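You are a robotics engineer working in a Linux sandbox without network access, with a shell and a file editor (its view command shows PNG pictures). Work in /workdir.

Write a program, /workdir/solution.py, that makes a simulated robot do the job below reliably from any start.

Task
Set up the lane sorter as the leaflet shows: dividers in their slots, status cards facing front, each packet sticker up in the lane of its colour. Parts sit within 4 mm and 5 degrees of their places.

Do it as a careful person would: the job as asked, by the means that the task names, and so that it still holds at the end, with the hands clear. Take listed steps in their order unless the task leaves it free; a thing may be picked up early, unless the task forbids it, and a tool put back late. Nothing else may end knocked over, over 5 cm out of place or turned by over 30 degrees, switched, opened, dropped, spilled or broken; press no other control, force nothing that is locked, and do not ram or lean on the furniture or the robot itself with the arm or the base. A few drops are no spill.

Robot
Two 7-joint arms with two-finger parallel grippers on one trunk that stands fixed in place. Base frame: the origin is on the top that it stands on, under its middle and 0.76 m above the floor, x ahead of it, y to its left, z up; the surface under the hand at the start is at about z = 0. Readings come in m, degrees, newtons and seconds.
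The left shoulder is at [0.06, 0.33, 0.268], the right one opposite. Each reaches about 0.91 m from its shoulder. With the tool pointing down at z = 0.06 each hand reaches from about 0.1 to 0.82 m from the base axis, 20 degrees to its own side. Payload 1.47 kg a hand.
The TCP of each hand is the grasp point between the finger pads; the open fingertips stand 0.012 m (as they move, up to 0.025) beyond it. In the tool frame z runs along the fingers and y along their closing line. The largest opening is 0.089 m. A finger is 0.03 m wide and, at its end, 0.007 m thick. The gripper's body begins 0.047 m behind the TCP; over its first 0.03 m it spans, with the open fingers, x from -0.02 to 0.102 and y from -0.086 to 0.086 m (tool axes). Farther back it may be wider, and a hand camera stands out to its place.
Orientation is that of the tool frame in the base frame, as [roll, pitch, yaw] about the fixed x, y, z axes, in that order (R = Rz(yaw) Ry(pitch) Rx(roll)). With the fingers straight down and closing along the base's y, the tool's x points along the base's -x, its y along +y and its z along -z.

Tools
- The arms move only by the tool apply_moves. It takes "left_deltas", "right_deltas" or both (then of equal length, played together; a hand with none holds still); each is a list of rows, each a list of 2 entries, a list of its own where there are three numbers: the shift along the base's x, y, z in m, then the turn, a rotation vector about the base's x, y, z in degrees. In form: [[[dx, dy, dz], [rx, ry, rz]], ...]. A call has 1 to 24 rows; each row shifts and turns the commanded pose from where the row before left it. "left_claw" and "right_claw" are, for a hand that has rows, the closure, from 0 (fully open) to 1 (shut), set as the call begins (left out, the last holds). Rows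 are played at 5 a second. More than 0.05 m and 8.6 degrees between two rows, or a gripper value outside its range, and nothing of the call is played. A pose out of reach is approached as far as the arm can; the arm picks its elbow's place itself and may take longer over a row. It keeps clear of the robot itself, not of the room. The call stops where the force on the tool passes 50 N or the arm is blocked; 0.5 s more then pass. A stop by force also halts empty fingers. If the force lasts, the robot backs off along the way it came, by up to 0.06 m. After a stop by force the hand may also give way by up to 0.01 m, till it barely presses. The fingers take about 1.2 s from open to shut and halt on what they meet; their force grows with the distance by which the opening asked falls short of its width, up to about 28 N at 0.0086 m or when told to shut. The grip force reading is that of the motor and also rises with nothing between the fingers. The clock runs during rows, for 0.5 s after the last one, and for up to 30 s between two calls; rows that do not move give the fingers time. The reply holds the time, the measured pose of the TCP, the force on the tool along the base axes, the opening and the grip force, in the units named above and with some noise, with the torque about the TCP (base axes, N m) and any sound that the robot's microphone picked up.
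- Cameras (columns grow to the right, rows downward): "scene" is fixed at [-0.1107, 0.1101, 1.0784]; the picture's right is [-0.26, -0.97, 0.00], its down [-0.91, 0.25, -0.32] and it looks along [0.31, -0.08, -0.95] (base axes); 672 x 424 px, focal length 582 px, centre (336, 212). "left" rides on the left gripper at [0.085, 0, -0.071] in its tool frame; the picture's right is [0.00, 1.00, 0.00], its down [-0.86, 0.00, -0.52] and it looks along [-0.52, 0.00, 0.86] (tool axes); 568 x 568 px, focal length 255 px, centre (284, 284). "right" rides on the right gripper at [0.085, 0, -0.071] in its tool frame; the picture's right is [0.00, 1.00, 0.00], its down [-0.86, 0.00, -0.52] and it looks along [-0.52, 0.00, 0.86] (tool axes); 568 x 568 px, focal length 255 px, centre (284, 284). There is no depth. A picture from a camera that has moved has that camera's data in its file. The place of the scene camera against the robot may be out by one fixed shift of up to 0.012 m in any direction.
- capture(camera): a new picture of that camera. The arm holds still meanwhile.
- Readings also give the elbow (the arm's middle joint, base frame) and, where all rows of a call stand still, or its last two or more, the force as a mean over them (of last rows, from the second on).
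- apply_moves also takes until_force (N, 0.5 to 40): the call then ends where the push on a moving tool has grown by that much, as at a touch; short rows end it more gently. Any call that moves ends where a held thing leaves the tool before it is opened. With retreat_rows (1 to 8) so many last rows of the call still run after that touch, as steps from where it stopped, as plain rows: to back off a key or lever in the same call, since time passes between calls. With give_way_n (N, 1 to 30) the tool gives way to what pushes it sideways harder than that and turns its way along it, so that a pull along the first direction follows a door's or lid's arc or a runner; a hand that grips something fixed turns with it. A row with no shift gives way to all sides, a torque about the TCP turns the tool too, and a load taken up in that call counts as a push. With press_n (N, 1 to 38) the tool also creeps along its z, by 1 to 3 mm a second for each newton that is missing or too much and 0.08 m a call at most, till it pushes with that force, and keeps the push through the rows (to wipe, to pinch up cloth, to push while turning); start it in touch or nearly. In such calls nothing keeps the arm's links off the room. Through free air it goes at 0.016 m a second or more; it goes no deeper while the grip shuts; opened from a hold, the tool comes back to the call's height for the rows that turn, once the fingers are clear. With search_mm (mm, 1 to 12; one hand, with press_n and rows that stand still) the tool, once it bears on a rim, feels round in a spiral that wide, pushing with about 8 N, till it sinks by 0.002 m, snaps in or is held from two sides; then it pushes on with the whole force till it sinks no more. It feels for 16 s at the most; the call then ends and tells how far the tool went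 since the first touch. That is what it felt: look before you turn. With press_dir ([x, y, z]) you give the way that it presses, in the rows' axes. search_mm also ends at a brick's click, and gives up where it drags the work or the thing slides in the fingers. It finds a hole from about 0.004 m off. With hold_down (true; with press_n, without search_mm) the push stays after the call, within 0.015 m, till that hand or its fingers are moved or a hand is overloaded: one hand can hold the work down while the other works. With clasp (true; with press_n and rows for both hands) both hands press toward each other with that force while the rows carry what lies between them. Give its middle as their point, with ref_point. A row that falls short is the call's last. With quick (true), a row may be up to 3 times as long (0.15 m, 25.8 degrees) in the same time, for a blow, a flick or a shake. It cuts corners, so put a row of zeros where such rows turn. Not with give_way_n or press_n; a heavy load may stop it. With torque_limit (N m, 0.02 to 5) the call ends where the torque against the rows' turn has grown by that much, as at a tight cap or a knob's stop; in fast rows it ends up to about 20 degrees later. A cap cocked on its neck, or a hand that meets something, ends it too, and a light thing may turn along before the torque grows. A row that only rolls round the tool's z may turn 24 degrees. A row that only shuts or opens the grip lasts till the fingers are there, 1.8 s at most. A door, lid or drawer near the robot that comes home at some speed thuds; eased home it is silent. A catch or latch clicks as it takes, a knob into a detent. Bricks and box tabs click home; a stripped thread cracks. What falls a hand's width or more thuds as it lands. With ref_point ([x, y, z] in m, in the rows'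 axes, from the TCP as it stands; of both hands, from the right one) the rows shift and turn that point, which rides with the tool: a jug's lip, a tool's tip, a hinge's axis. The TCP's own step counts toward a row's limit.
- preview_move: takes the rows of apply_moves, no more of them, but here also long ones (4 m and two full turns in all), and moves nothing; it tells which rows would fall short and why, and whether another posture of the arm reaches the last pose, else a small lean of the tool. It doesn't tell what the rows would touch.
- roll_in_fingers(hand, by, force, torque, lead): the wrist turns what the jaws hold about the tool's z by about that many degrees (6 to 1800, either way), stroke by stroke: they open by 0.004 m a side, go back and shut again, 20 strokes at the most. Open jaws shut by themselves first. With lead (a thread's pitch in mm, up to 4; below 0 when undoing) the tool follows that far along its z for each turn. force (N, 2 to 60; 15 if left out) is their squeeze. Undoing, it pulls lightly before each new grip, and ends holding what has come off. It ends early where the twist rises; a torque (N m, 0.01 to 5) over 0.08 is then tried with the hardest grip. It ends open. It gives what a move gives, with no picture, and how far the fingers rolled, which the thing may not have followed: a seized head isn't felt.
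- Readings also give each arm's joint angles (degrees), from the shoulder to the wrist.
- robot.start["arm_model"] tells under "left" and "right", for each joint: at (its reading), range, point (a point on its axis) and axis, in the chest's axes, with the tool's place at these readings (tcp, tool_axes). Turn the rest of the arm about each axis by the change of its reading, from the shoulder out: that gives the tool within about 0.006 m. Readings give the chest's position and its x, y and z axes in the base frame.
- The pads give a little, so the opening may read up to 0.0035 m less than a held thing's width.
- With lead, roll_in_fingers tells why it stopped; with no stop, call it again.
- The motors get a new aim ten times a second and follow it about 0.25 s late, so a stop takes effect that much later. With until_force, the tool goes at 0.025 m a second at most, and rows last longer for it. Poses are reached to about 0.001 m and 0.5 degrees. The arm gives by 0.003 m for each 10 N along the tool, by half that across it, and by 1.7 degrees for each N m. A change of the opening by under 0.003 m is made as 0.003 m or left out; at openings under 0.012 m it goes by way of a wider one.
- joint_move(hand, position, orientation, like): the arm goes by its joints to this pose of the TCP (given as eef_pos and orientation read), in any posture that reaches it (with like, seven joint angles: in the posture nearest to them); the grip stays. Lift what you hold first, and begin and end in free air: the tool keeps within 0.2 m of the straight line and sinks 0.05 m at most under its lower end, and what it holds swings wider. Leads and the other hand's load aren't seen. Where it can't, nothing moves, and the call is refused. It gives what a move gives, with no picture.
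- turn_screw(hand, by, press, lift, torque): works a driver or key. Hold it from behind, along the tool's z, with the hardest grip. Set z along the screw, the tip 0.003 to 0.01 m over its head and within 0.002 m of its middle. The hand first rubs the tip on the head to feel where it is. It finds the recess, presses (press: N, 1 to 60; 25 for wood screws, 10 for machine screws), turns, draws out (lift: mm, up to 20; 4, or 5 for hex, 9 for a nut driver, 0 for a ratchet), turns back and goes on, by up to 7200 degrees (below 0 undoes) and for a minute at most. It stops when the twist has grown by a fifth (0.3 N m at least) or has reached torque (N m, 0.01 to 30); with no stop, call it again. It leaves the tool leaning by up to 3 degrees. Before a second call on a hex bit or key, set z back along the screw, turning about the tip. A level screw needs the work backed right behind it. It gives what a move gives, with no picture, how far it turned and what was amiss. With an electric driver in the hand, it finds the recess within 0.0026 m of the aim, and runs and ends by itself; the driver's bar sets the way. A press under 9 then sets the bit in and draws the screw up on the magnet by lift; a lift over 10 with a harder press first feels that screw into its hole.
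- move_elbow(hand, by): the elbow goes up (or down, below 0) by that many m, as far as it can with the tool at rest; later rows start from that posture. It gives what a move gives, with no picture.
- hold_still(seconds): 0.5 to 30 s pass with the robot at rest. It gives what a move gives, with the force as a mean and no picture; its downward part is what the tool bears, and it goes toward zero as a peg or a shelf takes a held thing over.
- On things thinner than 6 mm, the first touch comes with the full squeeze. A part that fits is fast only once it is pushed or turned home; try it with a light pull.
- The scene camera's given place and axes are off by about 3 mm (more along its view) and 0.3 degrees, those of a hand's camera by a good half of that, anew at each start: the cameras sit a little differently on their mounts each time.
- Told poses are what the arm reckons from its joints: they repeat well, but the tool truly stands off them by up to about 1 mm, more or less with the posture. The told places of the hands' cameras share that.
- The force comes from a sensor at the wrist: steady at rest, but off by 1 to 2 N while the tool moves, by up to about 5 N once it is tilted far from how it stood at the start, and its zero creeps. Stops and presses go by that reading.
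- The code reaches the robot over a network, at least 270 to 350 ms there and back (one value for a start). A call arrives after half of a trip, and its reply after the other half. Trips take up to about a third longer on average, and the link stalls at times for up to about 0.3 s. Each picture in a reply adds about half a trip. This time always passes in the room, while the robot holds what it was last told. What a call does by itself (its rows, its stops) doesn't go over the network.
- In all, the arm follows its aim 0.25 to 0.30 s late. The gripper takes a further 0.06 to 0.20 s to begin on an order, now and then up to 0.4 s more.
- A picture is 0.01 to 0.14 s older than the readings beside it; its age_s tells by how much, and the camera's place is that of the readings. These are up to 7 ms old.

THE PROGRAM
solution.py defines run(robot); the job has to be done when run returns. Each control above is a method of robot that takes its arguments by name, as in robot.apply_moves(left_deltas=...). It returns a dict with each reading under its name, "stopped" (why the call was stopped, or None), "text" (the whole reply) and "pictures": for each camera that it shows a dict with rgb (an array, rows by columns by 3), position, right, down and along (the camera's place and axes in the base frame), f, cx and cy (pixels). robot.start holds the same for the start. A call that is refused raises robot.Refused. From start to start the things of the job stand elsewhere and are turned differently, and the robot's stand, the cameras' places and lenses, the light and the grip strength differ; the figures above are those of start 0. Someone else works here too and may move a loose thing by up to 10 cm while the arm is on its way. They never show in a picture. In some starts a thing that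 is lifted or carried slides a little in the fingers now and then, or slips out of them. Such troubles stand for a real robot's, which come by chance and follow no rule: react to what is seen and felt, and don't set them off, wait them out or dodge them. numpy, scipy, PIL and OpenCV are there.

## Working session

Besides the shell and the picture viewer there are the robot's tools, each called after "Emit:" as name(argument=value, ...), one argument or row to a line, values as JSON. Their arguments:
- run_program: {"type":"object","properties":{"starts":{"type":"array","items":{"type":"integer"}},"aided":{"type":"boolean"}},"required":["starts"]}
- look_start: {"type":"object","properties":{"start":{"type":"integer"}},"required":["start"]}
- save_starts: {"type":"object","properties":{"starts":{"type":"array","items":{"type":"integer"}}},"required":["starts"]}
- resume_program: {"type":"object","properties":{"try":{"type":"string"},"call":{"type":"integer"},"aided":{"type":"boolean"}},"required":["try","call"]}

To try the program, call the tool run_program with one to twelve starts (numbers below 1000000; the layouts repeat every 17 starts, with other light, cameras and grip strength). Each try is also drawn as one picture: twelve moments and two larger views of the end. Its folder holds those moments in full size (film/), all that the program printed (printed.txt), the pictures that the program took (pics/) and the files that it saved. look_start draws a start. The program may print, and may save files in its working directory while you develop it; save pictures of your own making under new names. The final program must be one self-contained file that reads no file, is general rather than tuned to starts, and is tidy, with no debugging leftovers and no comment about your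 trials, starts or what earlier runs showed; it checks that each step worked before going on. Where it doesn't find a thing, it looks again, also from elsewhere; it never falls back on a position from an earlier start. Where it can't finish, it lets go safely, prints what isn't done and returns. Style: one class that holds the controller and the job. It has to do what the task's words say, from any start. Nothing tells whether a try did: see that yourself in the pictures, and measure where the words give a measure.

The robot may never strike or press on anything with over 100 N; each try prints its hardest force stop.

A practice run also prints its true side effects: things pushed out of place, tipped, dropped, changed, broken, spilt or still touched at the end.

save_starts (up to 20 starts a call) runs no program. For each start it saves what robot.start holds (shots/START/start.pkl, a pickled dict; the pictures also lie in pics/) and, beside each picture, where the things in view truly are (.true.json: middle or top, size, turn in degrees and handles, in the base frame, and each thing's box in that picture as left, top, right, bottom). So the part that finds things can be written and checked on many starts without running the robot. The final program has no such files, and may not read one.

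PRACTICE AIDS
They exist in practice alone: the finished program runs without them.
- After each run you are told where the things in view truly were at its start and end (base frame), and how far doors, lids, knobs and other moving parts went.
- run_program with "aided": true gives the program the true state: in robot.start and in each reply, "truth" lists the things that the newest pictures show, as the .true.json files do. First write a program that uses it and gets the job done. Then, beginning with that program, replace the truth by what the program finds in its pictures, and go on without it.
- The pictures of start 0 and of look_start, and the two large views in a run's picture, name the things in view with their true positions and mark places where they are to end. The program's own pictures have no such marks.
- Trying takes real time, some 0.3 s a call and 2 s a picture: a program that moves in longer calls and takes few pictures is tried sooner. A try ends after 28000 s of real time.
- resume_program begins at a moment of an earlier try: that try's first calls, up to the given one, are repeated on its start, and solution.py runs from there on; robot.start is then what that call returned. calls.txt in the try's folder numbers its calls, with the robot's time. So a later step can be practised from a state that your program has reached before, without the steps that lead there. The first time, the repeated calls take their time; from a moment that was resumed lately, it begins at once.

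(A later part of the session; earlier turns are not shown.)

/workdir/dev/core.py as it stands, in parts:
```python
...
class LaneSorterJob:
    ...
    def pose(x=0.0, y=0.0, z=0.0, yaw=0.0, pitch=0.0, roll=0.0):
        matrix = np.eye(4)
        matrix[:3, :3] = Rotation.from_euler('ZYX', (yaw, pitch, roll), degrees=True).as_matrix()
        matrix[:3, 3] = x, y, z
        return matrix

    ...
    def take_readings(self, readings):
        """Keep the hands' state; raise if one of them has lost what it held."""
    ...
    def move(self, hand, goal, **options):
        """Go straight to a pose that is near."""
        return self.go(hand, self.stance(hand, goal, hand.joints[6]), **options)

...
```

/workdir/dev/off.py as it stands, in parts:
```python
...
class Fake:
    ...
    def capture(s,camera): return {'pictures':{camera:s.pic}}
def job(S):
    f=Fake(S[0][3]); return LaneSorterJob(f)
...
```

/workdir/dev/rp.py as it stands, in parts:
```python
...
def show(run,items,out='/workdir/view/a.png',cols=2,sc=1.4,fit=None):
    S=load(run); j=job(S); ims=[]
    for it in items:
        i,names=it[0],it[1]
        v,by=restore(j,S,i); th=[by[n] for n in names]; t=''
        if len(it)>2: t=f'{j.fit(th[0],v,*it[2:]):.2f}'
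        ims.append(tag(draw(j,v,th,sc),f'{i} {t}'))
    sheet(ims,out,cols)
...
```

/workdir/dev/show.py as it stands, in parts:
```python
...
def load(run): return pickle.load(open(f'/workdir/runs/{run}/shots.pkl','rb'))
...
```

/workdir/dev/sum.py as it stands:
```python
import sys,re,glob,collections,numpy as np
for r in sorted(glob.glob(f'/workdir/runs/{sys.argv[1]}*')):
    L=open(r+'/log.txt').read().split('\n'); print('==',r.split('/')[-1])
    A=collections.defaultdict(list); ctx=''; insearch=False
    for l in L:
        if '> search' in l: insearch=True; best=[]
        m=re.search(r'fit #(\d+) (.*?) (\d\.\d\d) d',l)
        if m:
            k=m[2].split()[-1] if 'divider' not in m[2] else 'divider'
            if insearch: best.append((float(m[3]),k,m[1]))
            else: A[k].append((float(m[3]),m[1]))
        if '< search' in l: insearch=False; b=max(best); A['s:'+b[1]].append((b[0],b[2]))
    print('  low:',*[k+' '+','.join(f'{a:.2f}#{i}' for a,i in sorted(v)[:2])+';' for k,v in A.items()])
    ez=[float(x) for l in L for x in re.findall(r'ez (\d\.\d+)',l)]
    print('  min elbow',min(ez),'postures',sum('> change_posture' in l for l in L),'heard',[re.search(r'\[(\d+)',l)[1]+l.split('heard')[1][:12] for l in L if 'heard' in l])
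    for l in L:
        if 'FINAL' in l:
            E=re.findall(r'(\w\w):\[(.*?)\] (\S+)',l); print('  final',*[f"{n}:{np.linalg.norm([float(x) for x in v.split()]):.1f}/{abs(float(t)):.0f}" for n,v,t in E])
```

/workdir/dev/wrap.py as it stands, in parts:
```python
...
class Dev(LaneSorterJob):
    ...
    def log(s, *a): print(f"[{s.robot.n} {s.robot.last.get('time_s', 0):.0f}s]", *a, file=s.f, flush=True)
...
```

```bash
cd /workdir; python dev/sum.py 027 | cut -c1-330; grep -n "install blue packet" runs/027_start62/log.txt; awk '/install blue packet/{c++} c>=1' runs/027_start62/log.txt | grep -v "^\[[0-9]* [0-9]*s\]  *fit.*packet 0\.[0-3]" | sed -n '8,62p' | cut -c1-200 | sed 's/  */ /g'
```

```text
== 027_start41
  low: s:base 0.67#0; base 0.59#6,0.74#49; s:leaflet 0.87#4; s:rack 0.82#25,0.87#42; rack 0.53#44,0.56#27; card 0.74#55,0.83#45; divider 0.00#28,0.00#45; s:packet 0.16#78,0.16#87; packet 0.32#80,0.45#84;
  min elbow 0.26 postures 4 heard ['130: thud']
  final d1:0.6/0 d2:0.9/0 d3:1.3/0 yc:1.8/0 bc:2.1/0 gc:0.8/0 rc:2.1/0 rp:1.2/1 yp:2.7/1 gp:1.9/0 bp:1.3/0
== 027_start62
  low: s:base 0.98#0; base 0.84#51,0.85#5; s:leaflet 0.94#4; s:rack 0.94#8; rack 0.48#9; card 0.76#30,0.79#48; divider 0.90#18,0.91#12; s:packet 0.14#58,0.18#53; packet 0.68#55,0.87#75;
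  min elbow 0.29 postures 0 heard []
  final d1:1.3/0 d2:0.5/0 d3:1.3/0 yc:0.2/0 bc:0.6/0 gc:1.2/0 rc:0.9/0 rp:2.5/0 yp:2.6/0 gp:1.8/1 bp:3.1/0
== 027_start63
  low: s:base 0.99#0; base 0.79#51,0.94#76; s:leaflet 0.71#4; s:rack 0.94#8; rack 0.50#9; card 0.75#30,0.85#42; divider 0.91#9,0.92#9; s:packet 0.13#57,0.14#62; packet 0.35#55,0.48#59;
  min elbow 0.28 postures 0 heard []
  final d1:0.2/0 d2:1.0/0 d3:0.3/0 yc:1.0/0 bc:0.7/0 gc:0.5/0 rc:0.4/0 rp:1.4/0 yp:0.6/0 gp:1.1/0 bp:0.4/0
== 027_start64
  low: s:base 1.00#0; base 0.95#2,0.95#44; s:leaflet 0.82#4; s:rack 0.83#8,0.85#32; rack 0.57#9,0.72#33; card 0.78#36,0.78#42; divider 0.77#12,0.85#27; s:packet 0.12#64,0.23#59; packet 0.60#61,0.75#76;
  min elbow 0.29 postures 2 heard []
  final d1:0.9/0 d2:0.2/0 d3:0.3/0 yc:0.3/0 bc:0.5/1 gc:1.4/0 rc:0.6/0 rp:1.8/0 yp:1.1/0 gp:1.4/0 bp:1.6/1
== 027_start65
  low: s:base 0.97#0; base 0.28#32,0.61#6; s:leaflet 0.84#4; s:rack 0.86#8; rack 0.50#9; card 0.71#36,0.72#37; divider 0.68#76,0.76#78; s:packet 0.13#59,0.14#54; packet 0.63#56,0.79#67;
  min elbow 0.24 postures 1 heard []
  final d1:1.1/0 d2:0.2/0 d3:1.0/0 yc:1.1/0 bc:1.1/1 gc:1.3/0 rc:1.4/1 rp:0.9/0 yp:1.3/0 gp:0.9/1 bp:1.0/0
== 027_start69
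  low: s:base 0.64#0; base 0.52#2,0.70#1; s:leaflet 0.79#4; s:rack 0.96#8,0.99#42; rack 0.47#9,0.89#43; card 0.83#52,0.87#30; divider 0.79#11,0.80#79; s:packet 0.15#57,0.18#62; packet 0.64#59,0.68#70;
  min elbow 0.33 postures 3 heard []
  final d1:0.1/0 d2:1.0/0 d3:0.5/0 yc:0.9/0 bc:0.6/0 gc:1.4/0 rc:0.7/0 rp:1.2/0 yp:1.2/0 gp:0.5/0 bp:1.1/0
== 027_start72
  low: s:base 0.99#0; base 0.78#62,0.93#7; s:leaflet 0.78#4; s:rack 0.83#8,0.87#19; rack 0.45#21,0.50#9; card 0.76#20,0.81#59; divider 0.03#21,0.05#20; s:packet 0.15#69,0.17#64; packet 0.63#66,0.79#77;
  min elbow 0.24 postures 0 heard []
  final d1:1.9/0 d2:0.2/0 d3:0.9/0 yc:0.3/0 bc:0.5/0 gc:1.4/0 rc:1.3/0 rp:1.7/0 yp:0.8/0 gp:1.8/0 bp:0.6/0
== 027_start77
  low: s:base 1.00#0; base 0.30#32,0.73#7; s:leaflet 0.87#4; s:rack 0.97#8; rack 0.50#9; card 0.72#37,0.75#36; divider 0.70#24,0.71#76; s:packet 0.15#54,0.16#54; packet 0.52#56,0.75#67;
  min elbow 0.4 postures 0 heard []
  final d1:0.2/1 d2:0.5/1 d3:1.8/0 yc:2.2/0 bc:1.6/1 gc:0.7/0 rc:1.7/0 rp:1.1/0 yp:2.6/1 gp:1.2/1 bp:1.3/1
409:[401 546s] > install blue packet
[413 558s] fit #70 blue packet 0.93 d [-0.5 -0.2 -0.5 0. 0. 0. ] err [-0.7 2.2 -0.7] -0.0
[414 562s] go r [ 260. -334. 45. -4. 0. 0.] off [-0.6 -0.1 -0.2] gap 73.5 F [-0.3 0.3 0.1] q [ 44 -60 -69 177 -67 62 -135] ez 0.43 [ -8 -53] 
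[416 563s] fit #71 blue packet 0.90 d [ 0.2 -0.3 0.4 0.1 0. 0. ] err [-0.6 1.9 -0.3] 0.1
[417 566s] go r [ 260. -334. 46. -4. 0. -0.] off [0. 0.1 0.1] gap 49.2 F [-0.3 0.4 0.2] q [ 44 -60 -69 177 -67 62 -136] ez 0.43 [ -8 -53] 
[418 567s] go r [ 260. -334. 81. -4. 0. 0.] off [ 0.1 -0.5 -0.5] gap 49.2 F [ 0. 0.6 -0.7] q [ 42 -69 -59 176 -58 71 -138] ez 0.40 [-10 -53] 
[418 567s] > place right blue packet
[420 569s] go r [ 260. -335. 220. -4. -0. -0.] off [-0.4 0.3 0.4] gap 49.2 F [ 0.1 0.5 -0.6] q [ 50 -75 -34 159 -33 93 -138] ez 0.39 [ -9 -55] 
[421 572s] go r [260. 13. 220. 27. 0. 0.] off [-0.2 0.2 0.2] gap 48.8 F [ 0.2 0.5 -0.8] q [ 92 -16 -30 132 -9 62 -140] ez 0.56 [ 8 -36] 
[422 573s] go r [225. 13. 220. 27. 0. 0.] off [ 0.5 -0.9 0.4] gap 48.8 F [ 0.4 0.4 -0.7] q [ 93 -19 -26 135 -9 62 -135] ez 0.56 [ 8 -37] 
[424 574s] fit #72 sorter base 1.00 d [-0. -0.4 0. 0.1 0. 0. ] err [-0.4 2.6 -0.5] 0.1
[426 577s] go r [225. 13. 220. 27. 0. 0.] off [-0.2 -0.3 0.1] gap 48.8 F [ 0.3 0.4 -0.7] q [ 93 -19 -26 135 -9 62 -136] ez 0.56 [ 8 -37] 
[427 579s] go r [225. 13. 101. 27. 0. 0.] off [-0.5 0.4 -0.2] gap 48.8 F [-0.3 0.5 -0.7] q [ 92 -5 -28 146 -4 39 -140] ez 0.56 [ 8 -30] 
[428 582s] go r [225. 13. 50. 27. 0. 0.] off [-0.9 0.5 6.4] gap 48.8 F [-0.1 0.2 -0.6] q [ 92 3 -27 147 2 31 -144] ez 0.56 [ 8 -26] stopped in row 11 (right hand): the force
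[429 583s] go r [224. 13. 56. 27. 0. -0.] off [ 1.2 -0.8 0.5] gap 54.7 F [ 1.2 -2.7 1.4] q [ 92 2 -27 147 2 31 -144] ez 0.56 [ 8 -27] 
[429 583s] > check right blue packet
[431 585s] go r [225. 14. 220. 27. 0. 0.] off [-1.2 0.3 -0.3] gap 55.3 F [-0.2 0.4 0. ] q [ 89 -18 -22 135 -8 62 -136] ez 0.56 [ 7 -37] 
[432 587s] go r [224. 14. 220. 27. -0. -0.] off [ 0. 0.2 -0.3] gap 88.7 F [-0.3 0.3 0.3] q [ 89 -18 -22 135 -8 62 -136] ez 0.56 [ 7 -37] 
[434 588s] fit #73 sorter base 0.98 d [-0.2 -0.2 0. -0. 0. 0. ] err [-0.6 2.4 -0.5] 0.1
[434 588s] > is_seated blue packet 
[434 588s] fit #73 blue packet 1.00 d [ 1.4 1.7 -0.2 -0. 0. 0. ] err [-0.8 1.9 0.2] -0.1
[434 588s] < is_seated False
[434 588s] < check False
[434 588s] > pick right blue packet
[438 591s] go r [207. 6. 220. 27. -0. 0.] off [ 0.3 0.8 -0.4] gap 88.7 F [ 0.4 0.5 -0.5] q [ 91 -21 -23 137 -9 62 -133] ez 0.56 [ 8 -38] 
[440 593s] fit #74 sorter base 0.98 d [ 0.3 0.1 0. -0. 0. 0. ] err [-0.2 2.5 -0.5] 0.1
[440 593s] fit #74 blue packet 0.93 d [-0.2 -0. -0.5 0.1 0. 0. ] err [-0.7 1.9 -0.3] -0.1
[442 595s] go r [207. 6. 220. 27. 0. 0.] off [ 0. -0.4 0.7] gap 58.0 F [-0.3 0.5 0. ] q [ 91 -21 -22 138 -9 62 -133] ez 0.56 [ 8 -39] 
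[443 597s] go r [207. 6. 96. 27. 0. 0.] off [ 0.1 -0.7 -0.4] gap 58.0 F [-0.3 0.3 -0.3] q [ 91 -7 -25 148 -5 38 -137] ez 0.56 [ 8 -31] 
[445 598s] fit #75 blue packet 0.87 d [-0.4 -0.8 -0.5 -0.1 0. -0. ] err [-1.1 1.2 -0.7] -0.1
[446 601s] go r [207. 6. 55. 27. -0. 0.] off [-0.3 0.8 36.9] gap 58.0 F [0.1 0.3 1.1] q [ 91 -6 -25 149 -4 37 -138] ez 0.56 [ 8 -31] stopped in row 3 (right hand): the force on 
[446 601s] ! pick the fingers met something
[446 601s] > put_back left
[446 601s] > put_back right
[446 601s] > locate right blue packet
[448 603s] go r [207. 6. 220. 27. 0. 0.] off [0.3 0. 0.6] gap 58.0 F [0. 0.1 0.1] q [ 88 -21 -20 138 -8 62 -134] ez 0.56 [ 7 -38] 
[449 604s] go r [260. 6. 220. 27. 0. 0.] off [ 0.4 -0.1 -0.3] gap 58.0 F [-0.4 0.4 -0.1] q [ 86 -16 -25 133 -7 62 -142] ez 0.56 [ 7 -36] 
[450 606s] go r [260. 6. 340. -20. 0. 0.] off [-0.7 0.2 0.2] gap 58.0 F [-0.2 0.3 -0.1] q [ 81 -18 -18 116 -6 81 -96] ez 0.56 [ 6 -37] 
[452 608s] > search blue packet 
[452 608s] fit #76 blue packet 0.84 d [-1.7 -0.7 0. -1.2 0. 0. ] err [ 0.2 1.4 -10.4] -0.2
[452 608s] fit #76 blue packet 0.71 d [ 4.4 5. 0. -9.1 0. 0. ] err [-59.6 -1.3 -10.4] 179.9
[452 608s] < search True
[452 608s] > pick right blue packet
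[456 612s] go r [260. 6. 220. 27. 0. 0.] off [ 0.2 0. -0.2] gap 58.0 F [-0.3 0.3 0.1] q [ 85 -16 -24 133 -8 62 -141] ez 0.56 [ 7 -36] 
[457 614s] go r [209. 6. 220. 27. 0. 0.] off [-0.4 0. 0.3] gap 88.7 F [ 0.2 0. -0.7] q [ 89 -21 -21 138 -8 62 -134] ez 0.56 [ 7 -38] 
[459 615s] fit #77 sorter base 0.99 d [-0.1 0.1 0. 0. 0. 0. ] err [-0.3 2.6 -0.5] 0.1
[459 615s] fit #77 blue packet 0.91 d [-0.8 0.7 -0.4 0.2 0. 0. ] err [-0.7 2.1 -0.3] -0.1
[461 618s] go r [207. 7. 220. 27. 0. 0.] off [ 0.1 -0.3 0. ] gap 58.0 F [-0.1 0.3 -0.4] q [ 89 -21 -21 138 -8 62 -134] ez 0.56 [ 7 -38] 
[462 620s] go r [207. 7. 96. 27. 0. 0.] off [ 0.2 0.1 -0.3] gap 58.0 F [0. 0.6 0. ] q [ 89 -7 -23 148 -4 38 -137] ez 0.56 [ 8 -31] 
[464 621s] fit #78 blue packet 0.87 d [-0.4 -1. 0. -0.1 0. 0. ] err [-1.1 1.1 -0.3] -0.1
[465 623s] go r [208. 5. 56. 27. 0. 0.] off [-0.3 1.8 36.6] gap 58.0 F [-0.9 0.2 1.4] q [ 89 -6 -23 148 -4 37 -138] ez 0.56 [ 8 -31] stopped in row 3 (right hand): the force 
[465 623s] ! pick the fingers met something
[465 623s] > put_back left
[465 623s] > put_back right
[465 623s] > locate right blue packet
[467 625s] go r [207. 7. 220. 27. 0. 0.] off [ 0.4 -0.7 0.9] gap 58.0 F [-0.2 0.7 -0.1] q [ 87 -20 -19 138 -7 62 -135] ez 0.56 [ 7 -38] 
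```

```bash
cd /workdir; awk '/install blue packet/{c++} c>=1' runs/027_start62/log.txt | grep "stopped" | cut -c1-230 | sed 's/  */ /g'; ls runs/027_start62 runs/027_start62/film; cd dev; python - <<'EOF'
from rp import *
S=load('027_start62'); j=job(S)
show('027_start62',[(74,['blue packet','sorter base']),(75,['blue packet','sorter base'])])
print(S[75][3]['right_eef_pos'],S[75][3]['right_orientation'])
EOF
```

```text
[428 582s] go r [225. 13. 50. 27. 0. 0.] off [-0.9 0.5 6.4] gap 48.8 F [-0.1 0.2 -0.6] q [ 92 3 -27 147 2 31 -144] ez 0.56 [ 8 -26] stopped in row 11 (right hand): the force on the tool changed by as mu 
[446 601s] go r [207. 6. 55. 27. -0. 0.] off [-0.3 0.8 36.9] gap 58.0 F [0.1 0.3 1.1] q [ 91 -6 -25 149 -4 37 -138] ez 0.56 [ 8 -31] stopped in row 3 (right hand): the force on the tool changed by as muc 
[465 623s] go r [208. 5. 56. 27. 0. 0.] off [-0.3 1.8 36.6] gap 58.0 F [-0.9 0.2 1.4] q [ 89 -6 -23 148 -4 37 -138] ez 0.56 [ 8 -31] stopped in row 3 (right hand): the force on the tool changed by as muc 
[484 645s] go r [208. 5. 56. 27. 0. 0.] off [-0. 1.1 36.5] gap 58.0 F [-0.3 0.3 0.8] q [ 87 -6 -21 149 -4 37 -138] ez 0.56 [ 8 -31] stopped in row 3 (right hand): the force on the tool changed by as muc 
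[503 667s] go r [208. 5. 56. 27. 0. 0.] off [ 0.2 0.6 36.8] gap 58.0 F [-0.4 0. 0.7] q [ 86 -6 -20 148 -3 38 -138] ez 0.57 [ 7 -31] stopped in row 3 (right hand): the force on the tool changed by as muc 
[522 689s] go r [208. 5. 56. 27. 0. 0.] off [-0.3 1.8 36.9] gap 58.0 F [0.1 0.7 1. ] q [ 83 -6 -17 148 -3 38 -138] ez 0.56 [ 7 -31] stopped in row 3 (right hand): the force on the tool changed by as muc 
[541 712s] go r [208. 5. 56. 27. 0. 0.] off [-0.6 1.6 37.1] gap 58.0 F [-0.4 0.5 0.5] q [ 80 -6 -14 149 -3 37 -138] ez 0.56 [ 7 -31] stopped in row 3 (right hand): the force on the tool changed by as muc 
[560 734s] go r [208. 5. 56. 27. 0. 0.] off [ 0.4 1.3 36.6] gap 58.0 F [-0.2 0.3 0.4] q [ 78 -6 -12 149 -2 37 -139] ez 0.56 [ 7 -31] stopped in row 3 (right hand): the force on the tool changed by as muc 
[579 756s] go r [208. 5. 56. 27. 0. 0.] off [-0.8 0.3 36.8] gap 58.0 F [-0.3 0. 0.2] q [ 76 -6 -9 149 -2 37 -139] ez 0.56 [ 7 -31] stopped in row 3 (right hand): the force on the tool changed by as muc 
[598 778s] go r [208. 5. 56. 27. 0. 0.] off [-0.3 1.5 36.8] gap 58.0 F [-0.9 0.3 1.3] q [ 74 -6 -8 149 -2 37 -140] ez 0.56 [ 7 -31] stopped in row 3 (right hand): the force on the tool changed by as muc 
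runs/027_start62:
calls.txt
film
film.png
log.txt
pics
printed.txt
shots.pkl
solution.py

runs/027_start62/film:
00_0s.png
01_42s.png
02_69s.png
03_105s.png
04_153s.png
05_210s.png
06_262s.png
07_361s.png
08_502s.png
09_652s.png
10_724s.png
11_789s.png
[0.2075, 0.0062, 0.0955] [-179.9, 0.0, -152.9]
```

View /workdir/view/a.png

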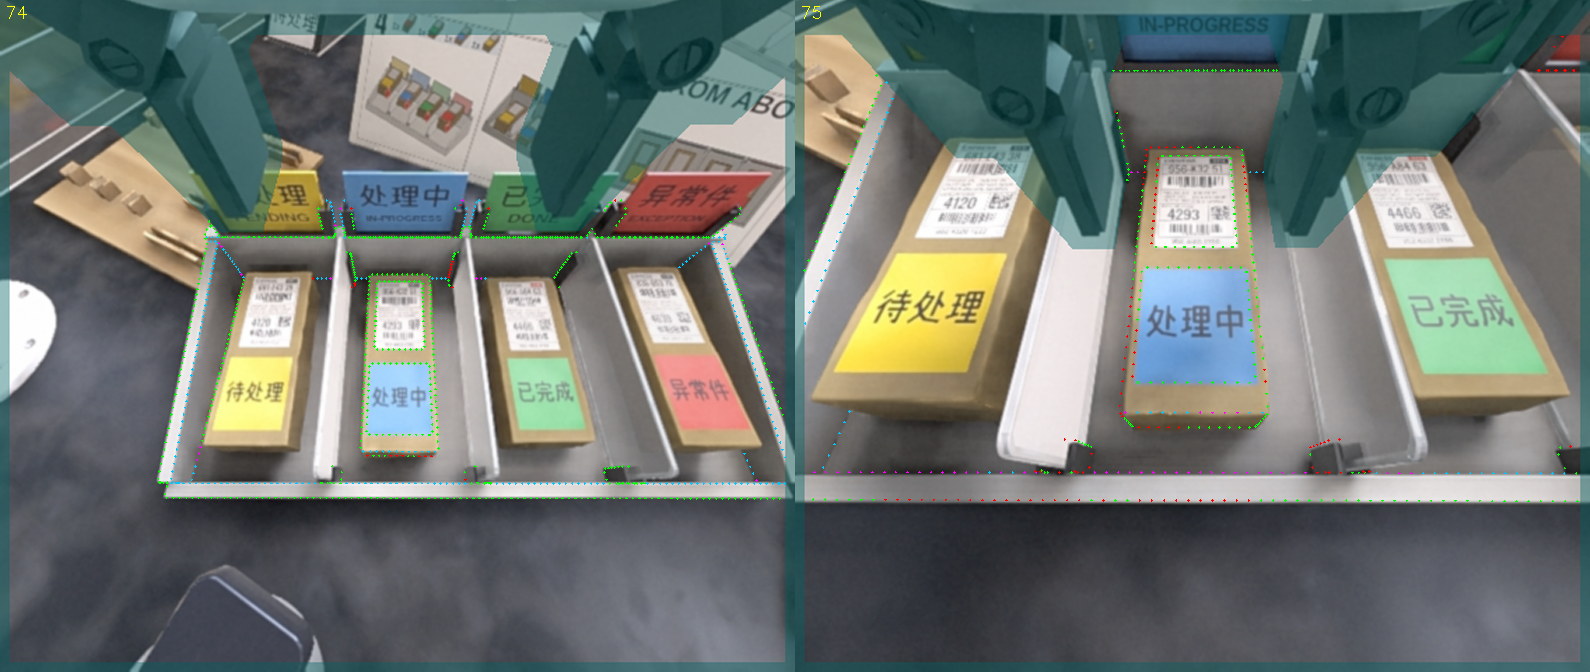

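```bash
cd /workdir; for r in runs/01[2-9]* runs/02*; do [ -f $r/log.txt ] && [ $r != runs/027_start62 ] && grep -H -B1 "! pick the fingers met" $r/log.txt | grep " go " | sed 's/runs\///; s/\/log.txt//; s/  */ /g' | cut -c1-190; done; echo; echo "all stops by row:"; cat runs/01[4-7]*/log.txt runs/027*/log.txt | grep -o "stopped in row [0-9]*" | sort | uniq -c | sort -k5 -n | tr '\n' ';'; grep -n "^44[3-6] " runs/027_start62/calls.txt
```

```text
015_start33-[330 450s] go r [ 452. -310. 59. -3. 0. -0.] off [-0.4 0.3 -1.1] gap 55.5 F [ 0.7 0. -0.1] q [ 99 -35 -98 141 -51 47 -138] ez 0.51 [ 13 -49] 
015_start38-[427 558s] go r [ 468. -394. 59. -1. 0. -0.] off [ 0.2 0.3 -1.3] gap 55.6 F [0. 0.6 0.2] q [ 91 -42 -99 136 -57 52 -148] ez 0.48 [ 11 -53] 
027_start69-[241 315s] go l [182. 246. 72. 91. -15. -0.] off [ 2.1 3.5 40.3] gap 22.8 F [-0.2 0.7 -0.2] q [ 92 -74 -46 173 -46 94 -2] ez 0.38 [10 60] stopped in row 1 (left hand): the arm wa

all stops by row:
      6 stopped in row 1;      2 stopped in row 2;     20 stopped in row 3;      1 stopped in row 4;      1 stopped in row 6;      6 stopped in row 7;      2 stopped in row 8;      9 stopped in row 9;     20 stopped in row 10;    101 stopped in row 11;     32 stopped in row 12;    107 stopped in row 13;      4 stopped in row 14;      2 stopped in row 20;     81 stopped in row 21;443:443 597.1 s apply_moves
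444:444 598.5 s hold_still
445:445 598.9 s capture
446:446 600.6 s apply_moves
```

```bash
cd /workdir; grep -H -E "stopped in row [1-4] " runs/01[4-7]*/log.txt runs/027*/log.txt | grep -v 027_start62 | sed 's/runs\///; s/\/log.txt//; s/  */ /g; s/stopped in//; s/ (.* hand)://' | cut -c1-185
cat > dev/t62.py <<'EOF'

class T(Dev):
    def run(s):
        h = s.right
        for dx, dy, f in ((0, 0, 3), (0, 0, 6), (0, -0.003, 3), (0.02, 0, 3)):
            if dx == dy == 0 and f == 3: home = h.local
            s.move(h, home @ s.pose(dx, dy))
            for k in range(2):
                r = s.robot.apply_moves(right_deltas=[[[0, 0, -0.005], [0, 0, 0]]] * 3, until_force=f); s.take_readings(r)
                s.log(dx, dy, f, r['right_eef_pos'], r['right_force'], r['right_wrist_torque'], r['stopped'], [l for l in r['text'].split('\n') if 'heard' in l])
                if r['stopped']: break
            s.move(h, home @ s.pose(dx, dy))
        s.move(h, home)
        for k in range(8):
            r = s.robot.apply_moves(right_deltas=[[[0, 0, -0.002], [0, 0, 0]]] + [[[0, 0, 0], [0, 0, 0]]] * 3); s.take_readings(r)
            s.log('step', r['right_eef_pos'], r['right_force'], r['right_wrist_torque'])
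            if np.linalg.norm(r['right_force']) > 8: break
        s.robot.capture(camera='scene'); s.robot.capture(camera='left')


def run(robot):
    T(robot).run()
EOF
cat dev/core.py dev/wrap.py dev/t62.py > solution.py
```

```text
014_start18:[96 139s] go l [257. 365. 110. 181. 0. 0.] off [-0.1 -0.1 0.3] gap 0.0 F [ 0.1 -0.3 -0.4] q [ -9 -53 -1 177 -1 56 -8] ez 0.49 [-14 29]  row 3 the held thing left the tool; t
014_start18:[161 223s] go l [260. 409. 220. 182. 0. -0.] off [ -3. 0. -108.] gap 0.0 F [ 0.2 -0.1 -0.4] q [ 22 -66 -50 172 -48 71 17] ez 0.42 [-16 46]  row 1 the held thing left the too
014_start18:[225 306s] go l [233. 244. 220. 92. 0. 0.] off [ -0.5 1.2 -77.5] gap 2.1 F [ 0.2 -0.5 -0.5] q [ 79 -86 -49 170 -49 93 -16] ez 0.32 [ 4 62]  row 3 the arm was blocked; the co
014_start18:[226 308s] go l [233. 246. 300. 93. 0. -1.] off [ -1.1 0.3 -146.8] gap 2.1 F [-0.1 -0.1 -0.4] q [ 79 -87 -47 169 -47 94 -16] ez 0.32 [ 4 62]  row 2 the arm was blocked (fore
014_start21:[94 137s] go l [380. 314. 110. 179. 0. 0.] off [ 0.1 -0.2 0.4] gap 0.0 F [ 0.4 -0.4 -0.2] q [ 22 -19 -20 156 -10 42 9] ez 0.56 [ 2 36]  row 3 the held thing left the tool; t
014_start29:[94 135s] go l [342. 311. 110. 180. 0. 0.] off [-0.2 -0.1 0.2] gap 0.0 F [ 0.2 -0.3 -0.1] q [ 17 -28 -15 163 -10 44 11] ez 0.55 [-2 37]  row 3 the held thing left the tool; 
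014_start31:[210 289s] go l [365. 240. 107. 269. 0. 0.] off [-0.1 -0.1 0.4] gap 0.0 F [ 0. -0.1 0.1] q [ -8 -20 26 157 13 42 96] ez 0.56 [ 0 30]  row 3 the held thing left the tool; the
015_start24:[129 186s] go l [340. 406. 220. 180. 0. -0.] off [ 0.3 -0.1 -108.7] gap 0.0 F [0.1 0.1 0. ] q [ 17 -29 -35 161 -23 46 2] ez 0.54 [-3 38]  row 1 the held thing left the tool;
015_start35:[168 226s] go l [234. 246. 107. 92. 0. 0.] off [ 0. 0.4 -0.4] gap 0.0 F [-0.4 0.3 -0.5] q [ 46 -60 -28 178 -27 61 -44] ez 0.46 [-8 51]  row 3 the held thing left the tool; t
015_start46:[63 98s] go l [340. 265. 220. 180. 0. 0.] off [ 0.3 -0.2 -108. ] gap 0.0 F [-0.4 0. 0.1] q [ 12 -26 1 162 1 43 13] ez 0.56 [-1 34]  row 1 the held thing left the tool; the c
017_start62:[279 370s] go l [314. 244. 220. 89. 0. 0.] off [ -0.2 0. -101.5] gap 0.0 F [ 0.1 -0.1 0.5] q [ 74 -54 -58 162 -49 65 -34] ez 0.46 [ 4 55]  row 1 the held thing left the tool
017_start64:[96 142s] go l [340. 410. 110. 180. 0. 0.] off [-0.6 0. 0.1] gap 0.0 F [ 0.1 0. -0.3] q [ -3 -25 -14 162 -9 43 -9] ez 0.56 [-1 33]  row 3 the held thing left the tool; the c
017_start64:[480 652s] go r [ 287. -384. 83. -0. 0. 0.] off [-0.6 0. -0.3] gap 48.0 F [ 0.2 0. -0.1] q [ 51 -87 -72 167 -72 91 -141] ez 0.30 [ -8 -58]  row 3 the held thing left the too
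027_start41:[132 198s] go l [340. 310. 340. 20. 0. 0.] off [ 29.3 -243.9 -114.9] gap 0.0 F [ 0.1 0.1 -0.3] q [ 24 -12 16 130 3 62 27] ez 0.57 [ 4 32]  row 1 the held thing left the tool
027_start41:[574 877s] go r [ 262. -357. 80. 9. 0. 0.] off [-0.4 0.1 -0.4] gap 43.5 F [-0.1 -0.4 -0.2] q [ 32 -61 -54 176 -52 64 -160] ez 0.44 [-12 -49]  row 3 the held thing left the t
027_start64:[464 621s] go r [ 286. -383. 220. -1. -0. -0.] off [-0.1 0.7 -0.6] gap 47.6 F [ 0.2 0.1 -0.2] q [ 60 -84 -45 153 -46 103 -139] ez 0.34 [ -5 -59]  row 4 the held thing left t
027_start64:[484 645s] go r [ 288. -384. 84. -1. 0. -0.] off [-0.4 0. 0.2] gap 48.0 F [-0.1 0.4 0. ] q [ 51 -88 -72 167 -72 92 -140] ez 0.29 [ -8 -58]  row 3 the held thing left the too
027_start69:[172 234s] go l [233. 246. 220. 91. 0. -0.] off [ 0.1 0.5 -41.5] gap 2.1 F [-0.3 0.8 0. ] q [ 80 -84 -42 166 -42 94 -19] ez 0.34 [ 4 61]  row 3 the arm was blocked; the comm
027_start69:[241 315s] go l [182. 246. 72. 91. -15. -0.] off [ 2.1 3.5 40.3] gap 22.8 F [-0.2 0.7 -0.2] q [ 92 -74 -46 173 -46 94 -2] ez 0.38 [10 60]  row 1 the arm was blocked; the com
027_start69:[243 316s] go l [184. 250. 220. 91. -15. 0.] off [ -0.3 0. -92.9] gap 22.8 F [-0.2 0.6 -0.1] q [ 92 -75 -43 172 -43 96 -3] ez 0.38 [10 60]  row 2 the arm was blocked; the co
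```

Emit:
resume_program(
  try="027_start62",
  call=445,
  aided=true,
)

```text
start 62: the program ran to its end; ended at 624 s after 20 calls; force stops 0; side effects: sorter divider1 is still touched; picture: runs/028_start62/film.png
truly, at the start (base frame, m): lane sorter base middle [0.232, -0.04, 0.053], turned -63.0 degrees; short lane divider middle [0.29, 0.405, 0.042], turned -90.0 degrees; short lane divider middle [0.29, 0.36, 0.042], turned -90.0 degrees; short lane divider middle [0.29, 0.315, 0.042], turned -90.0 degrees; yellow status card middle [0.265, 0.242, 0.039], turned -90.0 degrees; blue status card middle [0.365, 0.242, 0.039], turned -90.0 degrees; green status card middle [0.215, 0.242, 0.039], turned -90.0 degrees; red status card middle [0.315, 0.242, 0.039], turned -90.0 degrees; yellow-stickered packet middle [0.39, -0.432, 0.024], turned -94.0 degrees; blue-stickered packet middle [0.241, -0.335, 0.02], turned -94.0 degrees; green-stickered packet middle [0.235, -0.42, 0.022], turned -94.0 degrees; red-stickered packet middle [0.397, -0.346, 0.027], turned -94.0 degrees; lane sorter leaflet middle [0.531, -0.023, 0.133], turned -88.0 degrees; divider rack middle [0.29, 0.31, 0.014], turned -90.0 degrees; status card middle [0.602, 0.378, 0.033], turned -91.0 degrees; left end divider middle [0.445, 0.494, 0.045], turned -91.0 degrees
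truly, at the end (base frame, m): lane sorter base middle [0.232, -0.04, 0.053], turned -63.0 degrees; short lane divider middle [0.189, 0.045, 0.047], turned -63.0 degrees; short lane divider middle [0.231, -0.04, 0.047], turned -63.0 degrees; short lane divider middle [0.275, -0.124, 0.047], turned -63.0 degrees; yellow status card middle [0.242, 0.125, 0.105], turned -63.0 degrees; blue status card middle [0.285, 0.04, 0.105], turned -63.0 degrees; green status card middle [0.328, -0.043, 0.105], turned -63.0 degrees; red status card middle [0.372, -0.128, 0.105], turned -63.0 degrees; yellow-stickered packet middle [0.166, 0.089, 0.034], turned -63.0 degrees; blue-stickered packet middle [0.209, 0.005, 0.03], turned -63.0 degrees; green-stickered packet middle [0.253, -0.081, 0.032], turned -62.0 degrees; red-stickered packet middle [0.296, -0.165, 0.037], turned -63.0 degrees; lane sorter leaflet middle [0.531, -0.023, 0.133], turned -88.0 degrees; divider rack middle [0.289, 0.31, 0.014], turned -90.0 degrees; big yellow-taped carton middle [0.552, 0.747, 0.387], turned -102.0 degrees; tall carton middle [0.317, 0.745, 0.143], turned -97.0 degrees
```

```bash
cd /workdir; grep -v " go " runs/028_start62/log.txt | cut -c1-260; ls runs/028_start62/pics
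```

```text
[2 602s] 0 0 3 [0.2077, 0.0068, 0.0923] [-0.5, 0.3, 1.2] [0.0, 0.01, 0.02] stopped in row 3 (right hand): the force on the tool changed by as much as was asked; the commanded pose now lies on the row's line, as far along as the tool got []
[5 605s] 0 0 6 [0.2071, 0.0068, 0.0927] [-0.7, 0.0, 1.1] [0.02, 0.03, 0.03] stopped in row 3 (right hand): the force on the tool changed by as much as was asked; the commanded pose now lies on the row's line, as far along as the tool got []
[8 609s] 0 -0.003 3 [0.2092, 0.0043, 0.0805] [-0.6, -0.1, 0.0] [0.03, -0.08, 0.01] None []
[9 610s] 0 -0.003 3 [0.2099, 0.004, 0.0656] [0.1, 0.6, 0.0] [-0.07, 0.02, 0.01] None []
[12 614s] 0.02 0 3 [0.225, 0.0171, 0.0926] [-0.4, 0.3, 1.1] [-0.01, -0.01, 0.02] stopped in row 3 (right hand): the force on the tool changed by as much as was asked; the commanded pose now lies on the row's line, as far along as the tool got []
[15 618s] step [0.2065, 0.0062, 0.0935] [-0.5, 0.1, -0.2] [0.0, -0.08, 0.0]
[16 620s] step [0.2065, 0.0064, 0.0926] [0.1, 0.4, 2.3] [0.05, 0.03, 0.01]
[17 621s] step [0.2065, 0.0067, 0.0923] [-0.5, 0.1, 6.0] [0.17, 0.09, 0.04]
[18 623s] step [0.2064, 0.0069, 0.0922] [-1.0, -0.8, 8.3] [0.25, 0.16, 0.05]
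493_right.json
493_right.png
513_scene.json
513_scene.png
514_left.json
514_left.png
```

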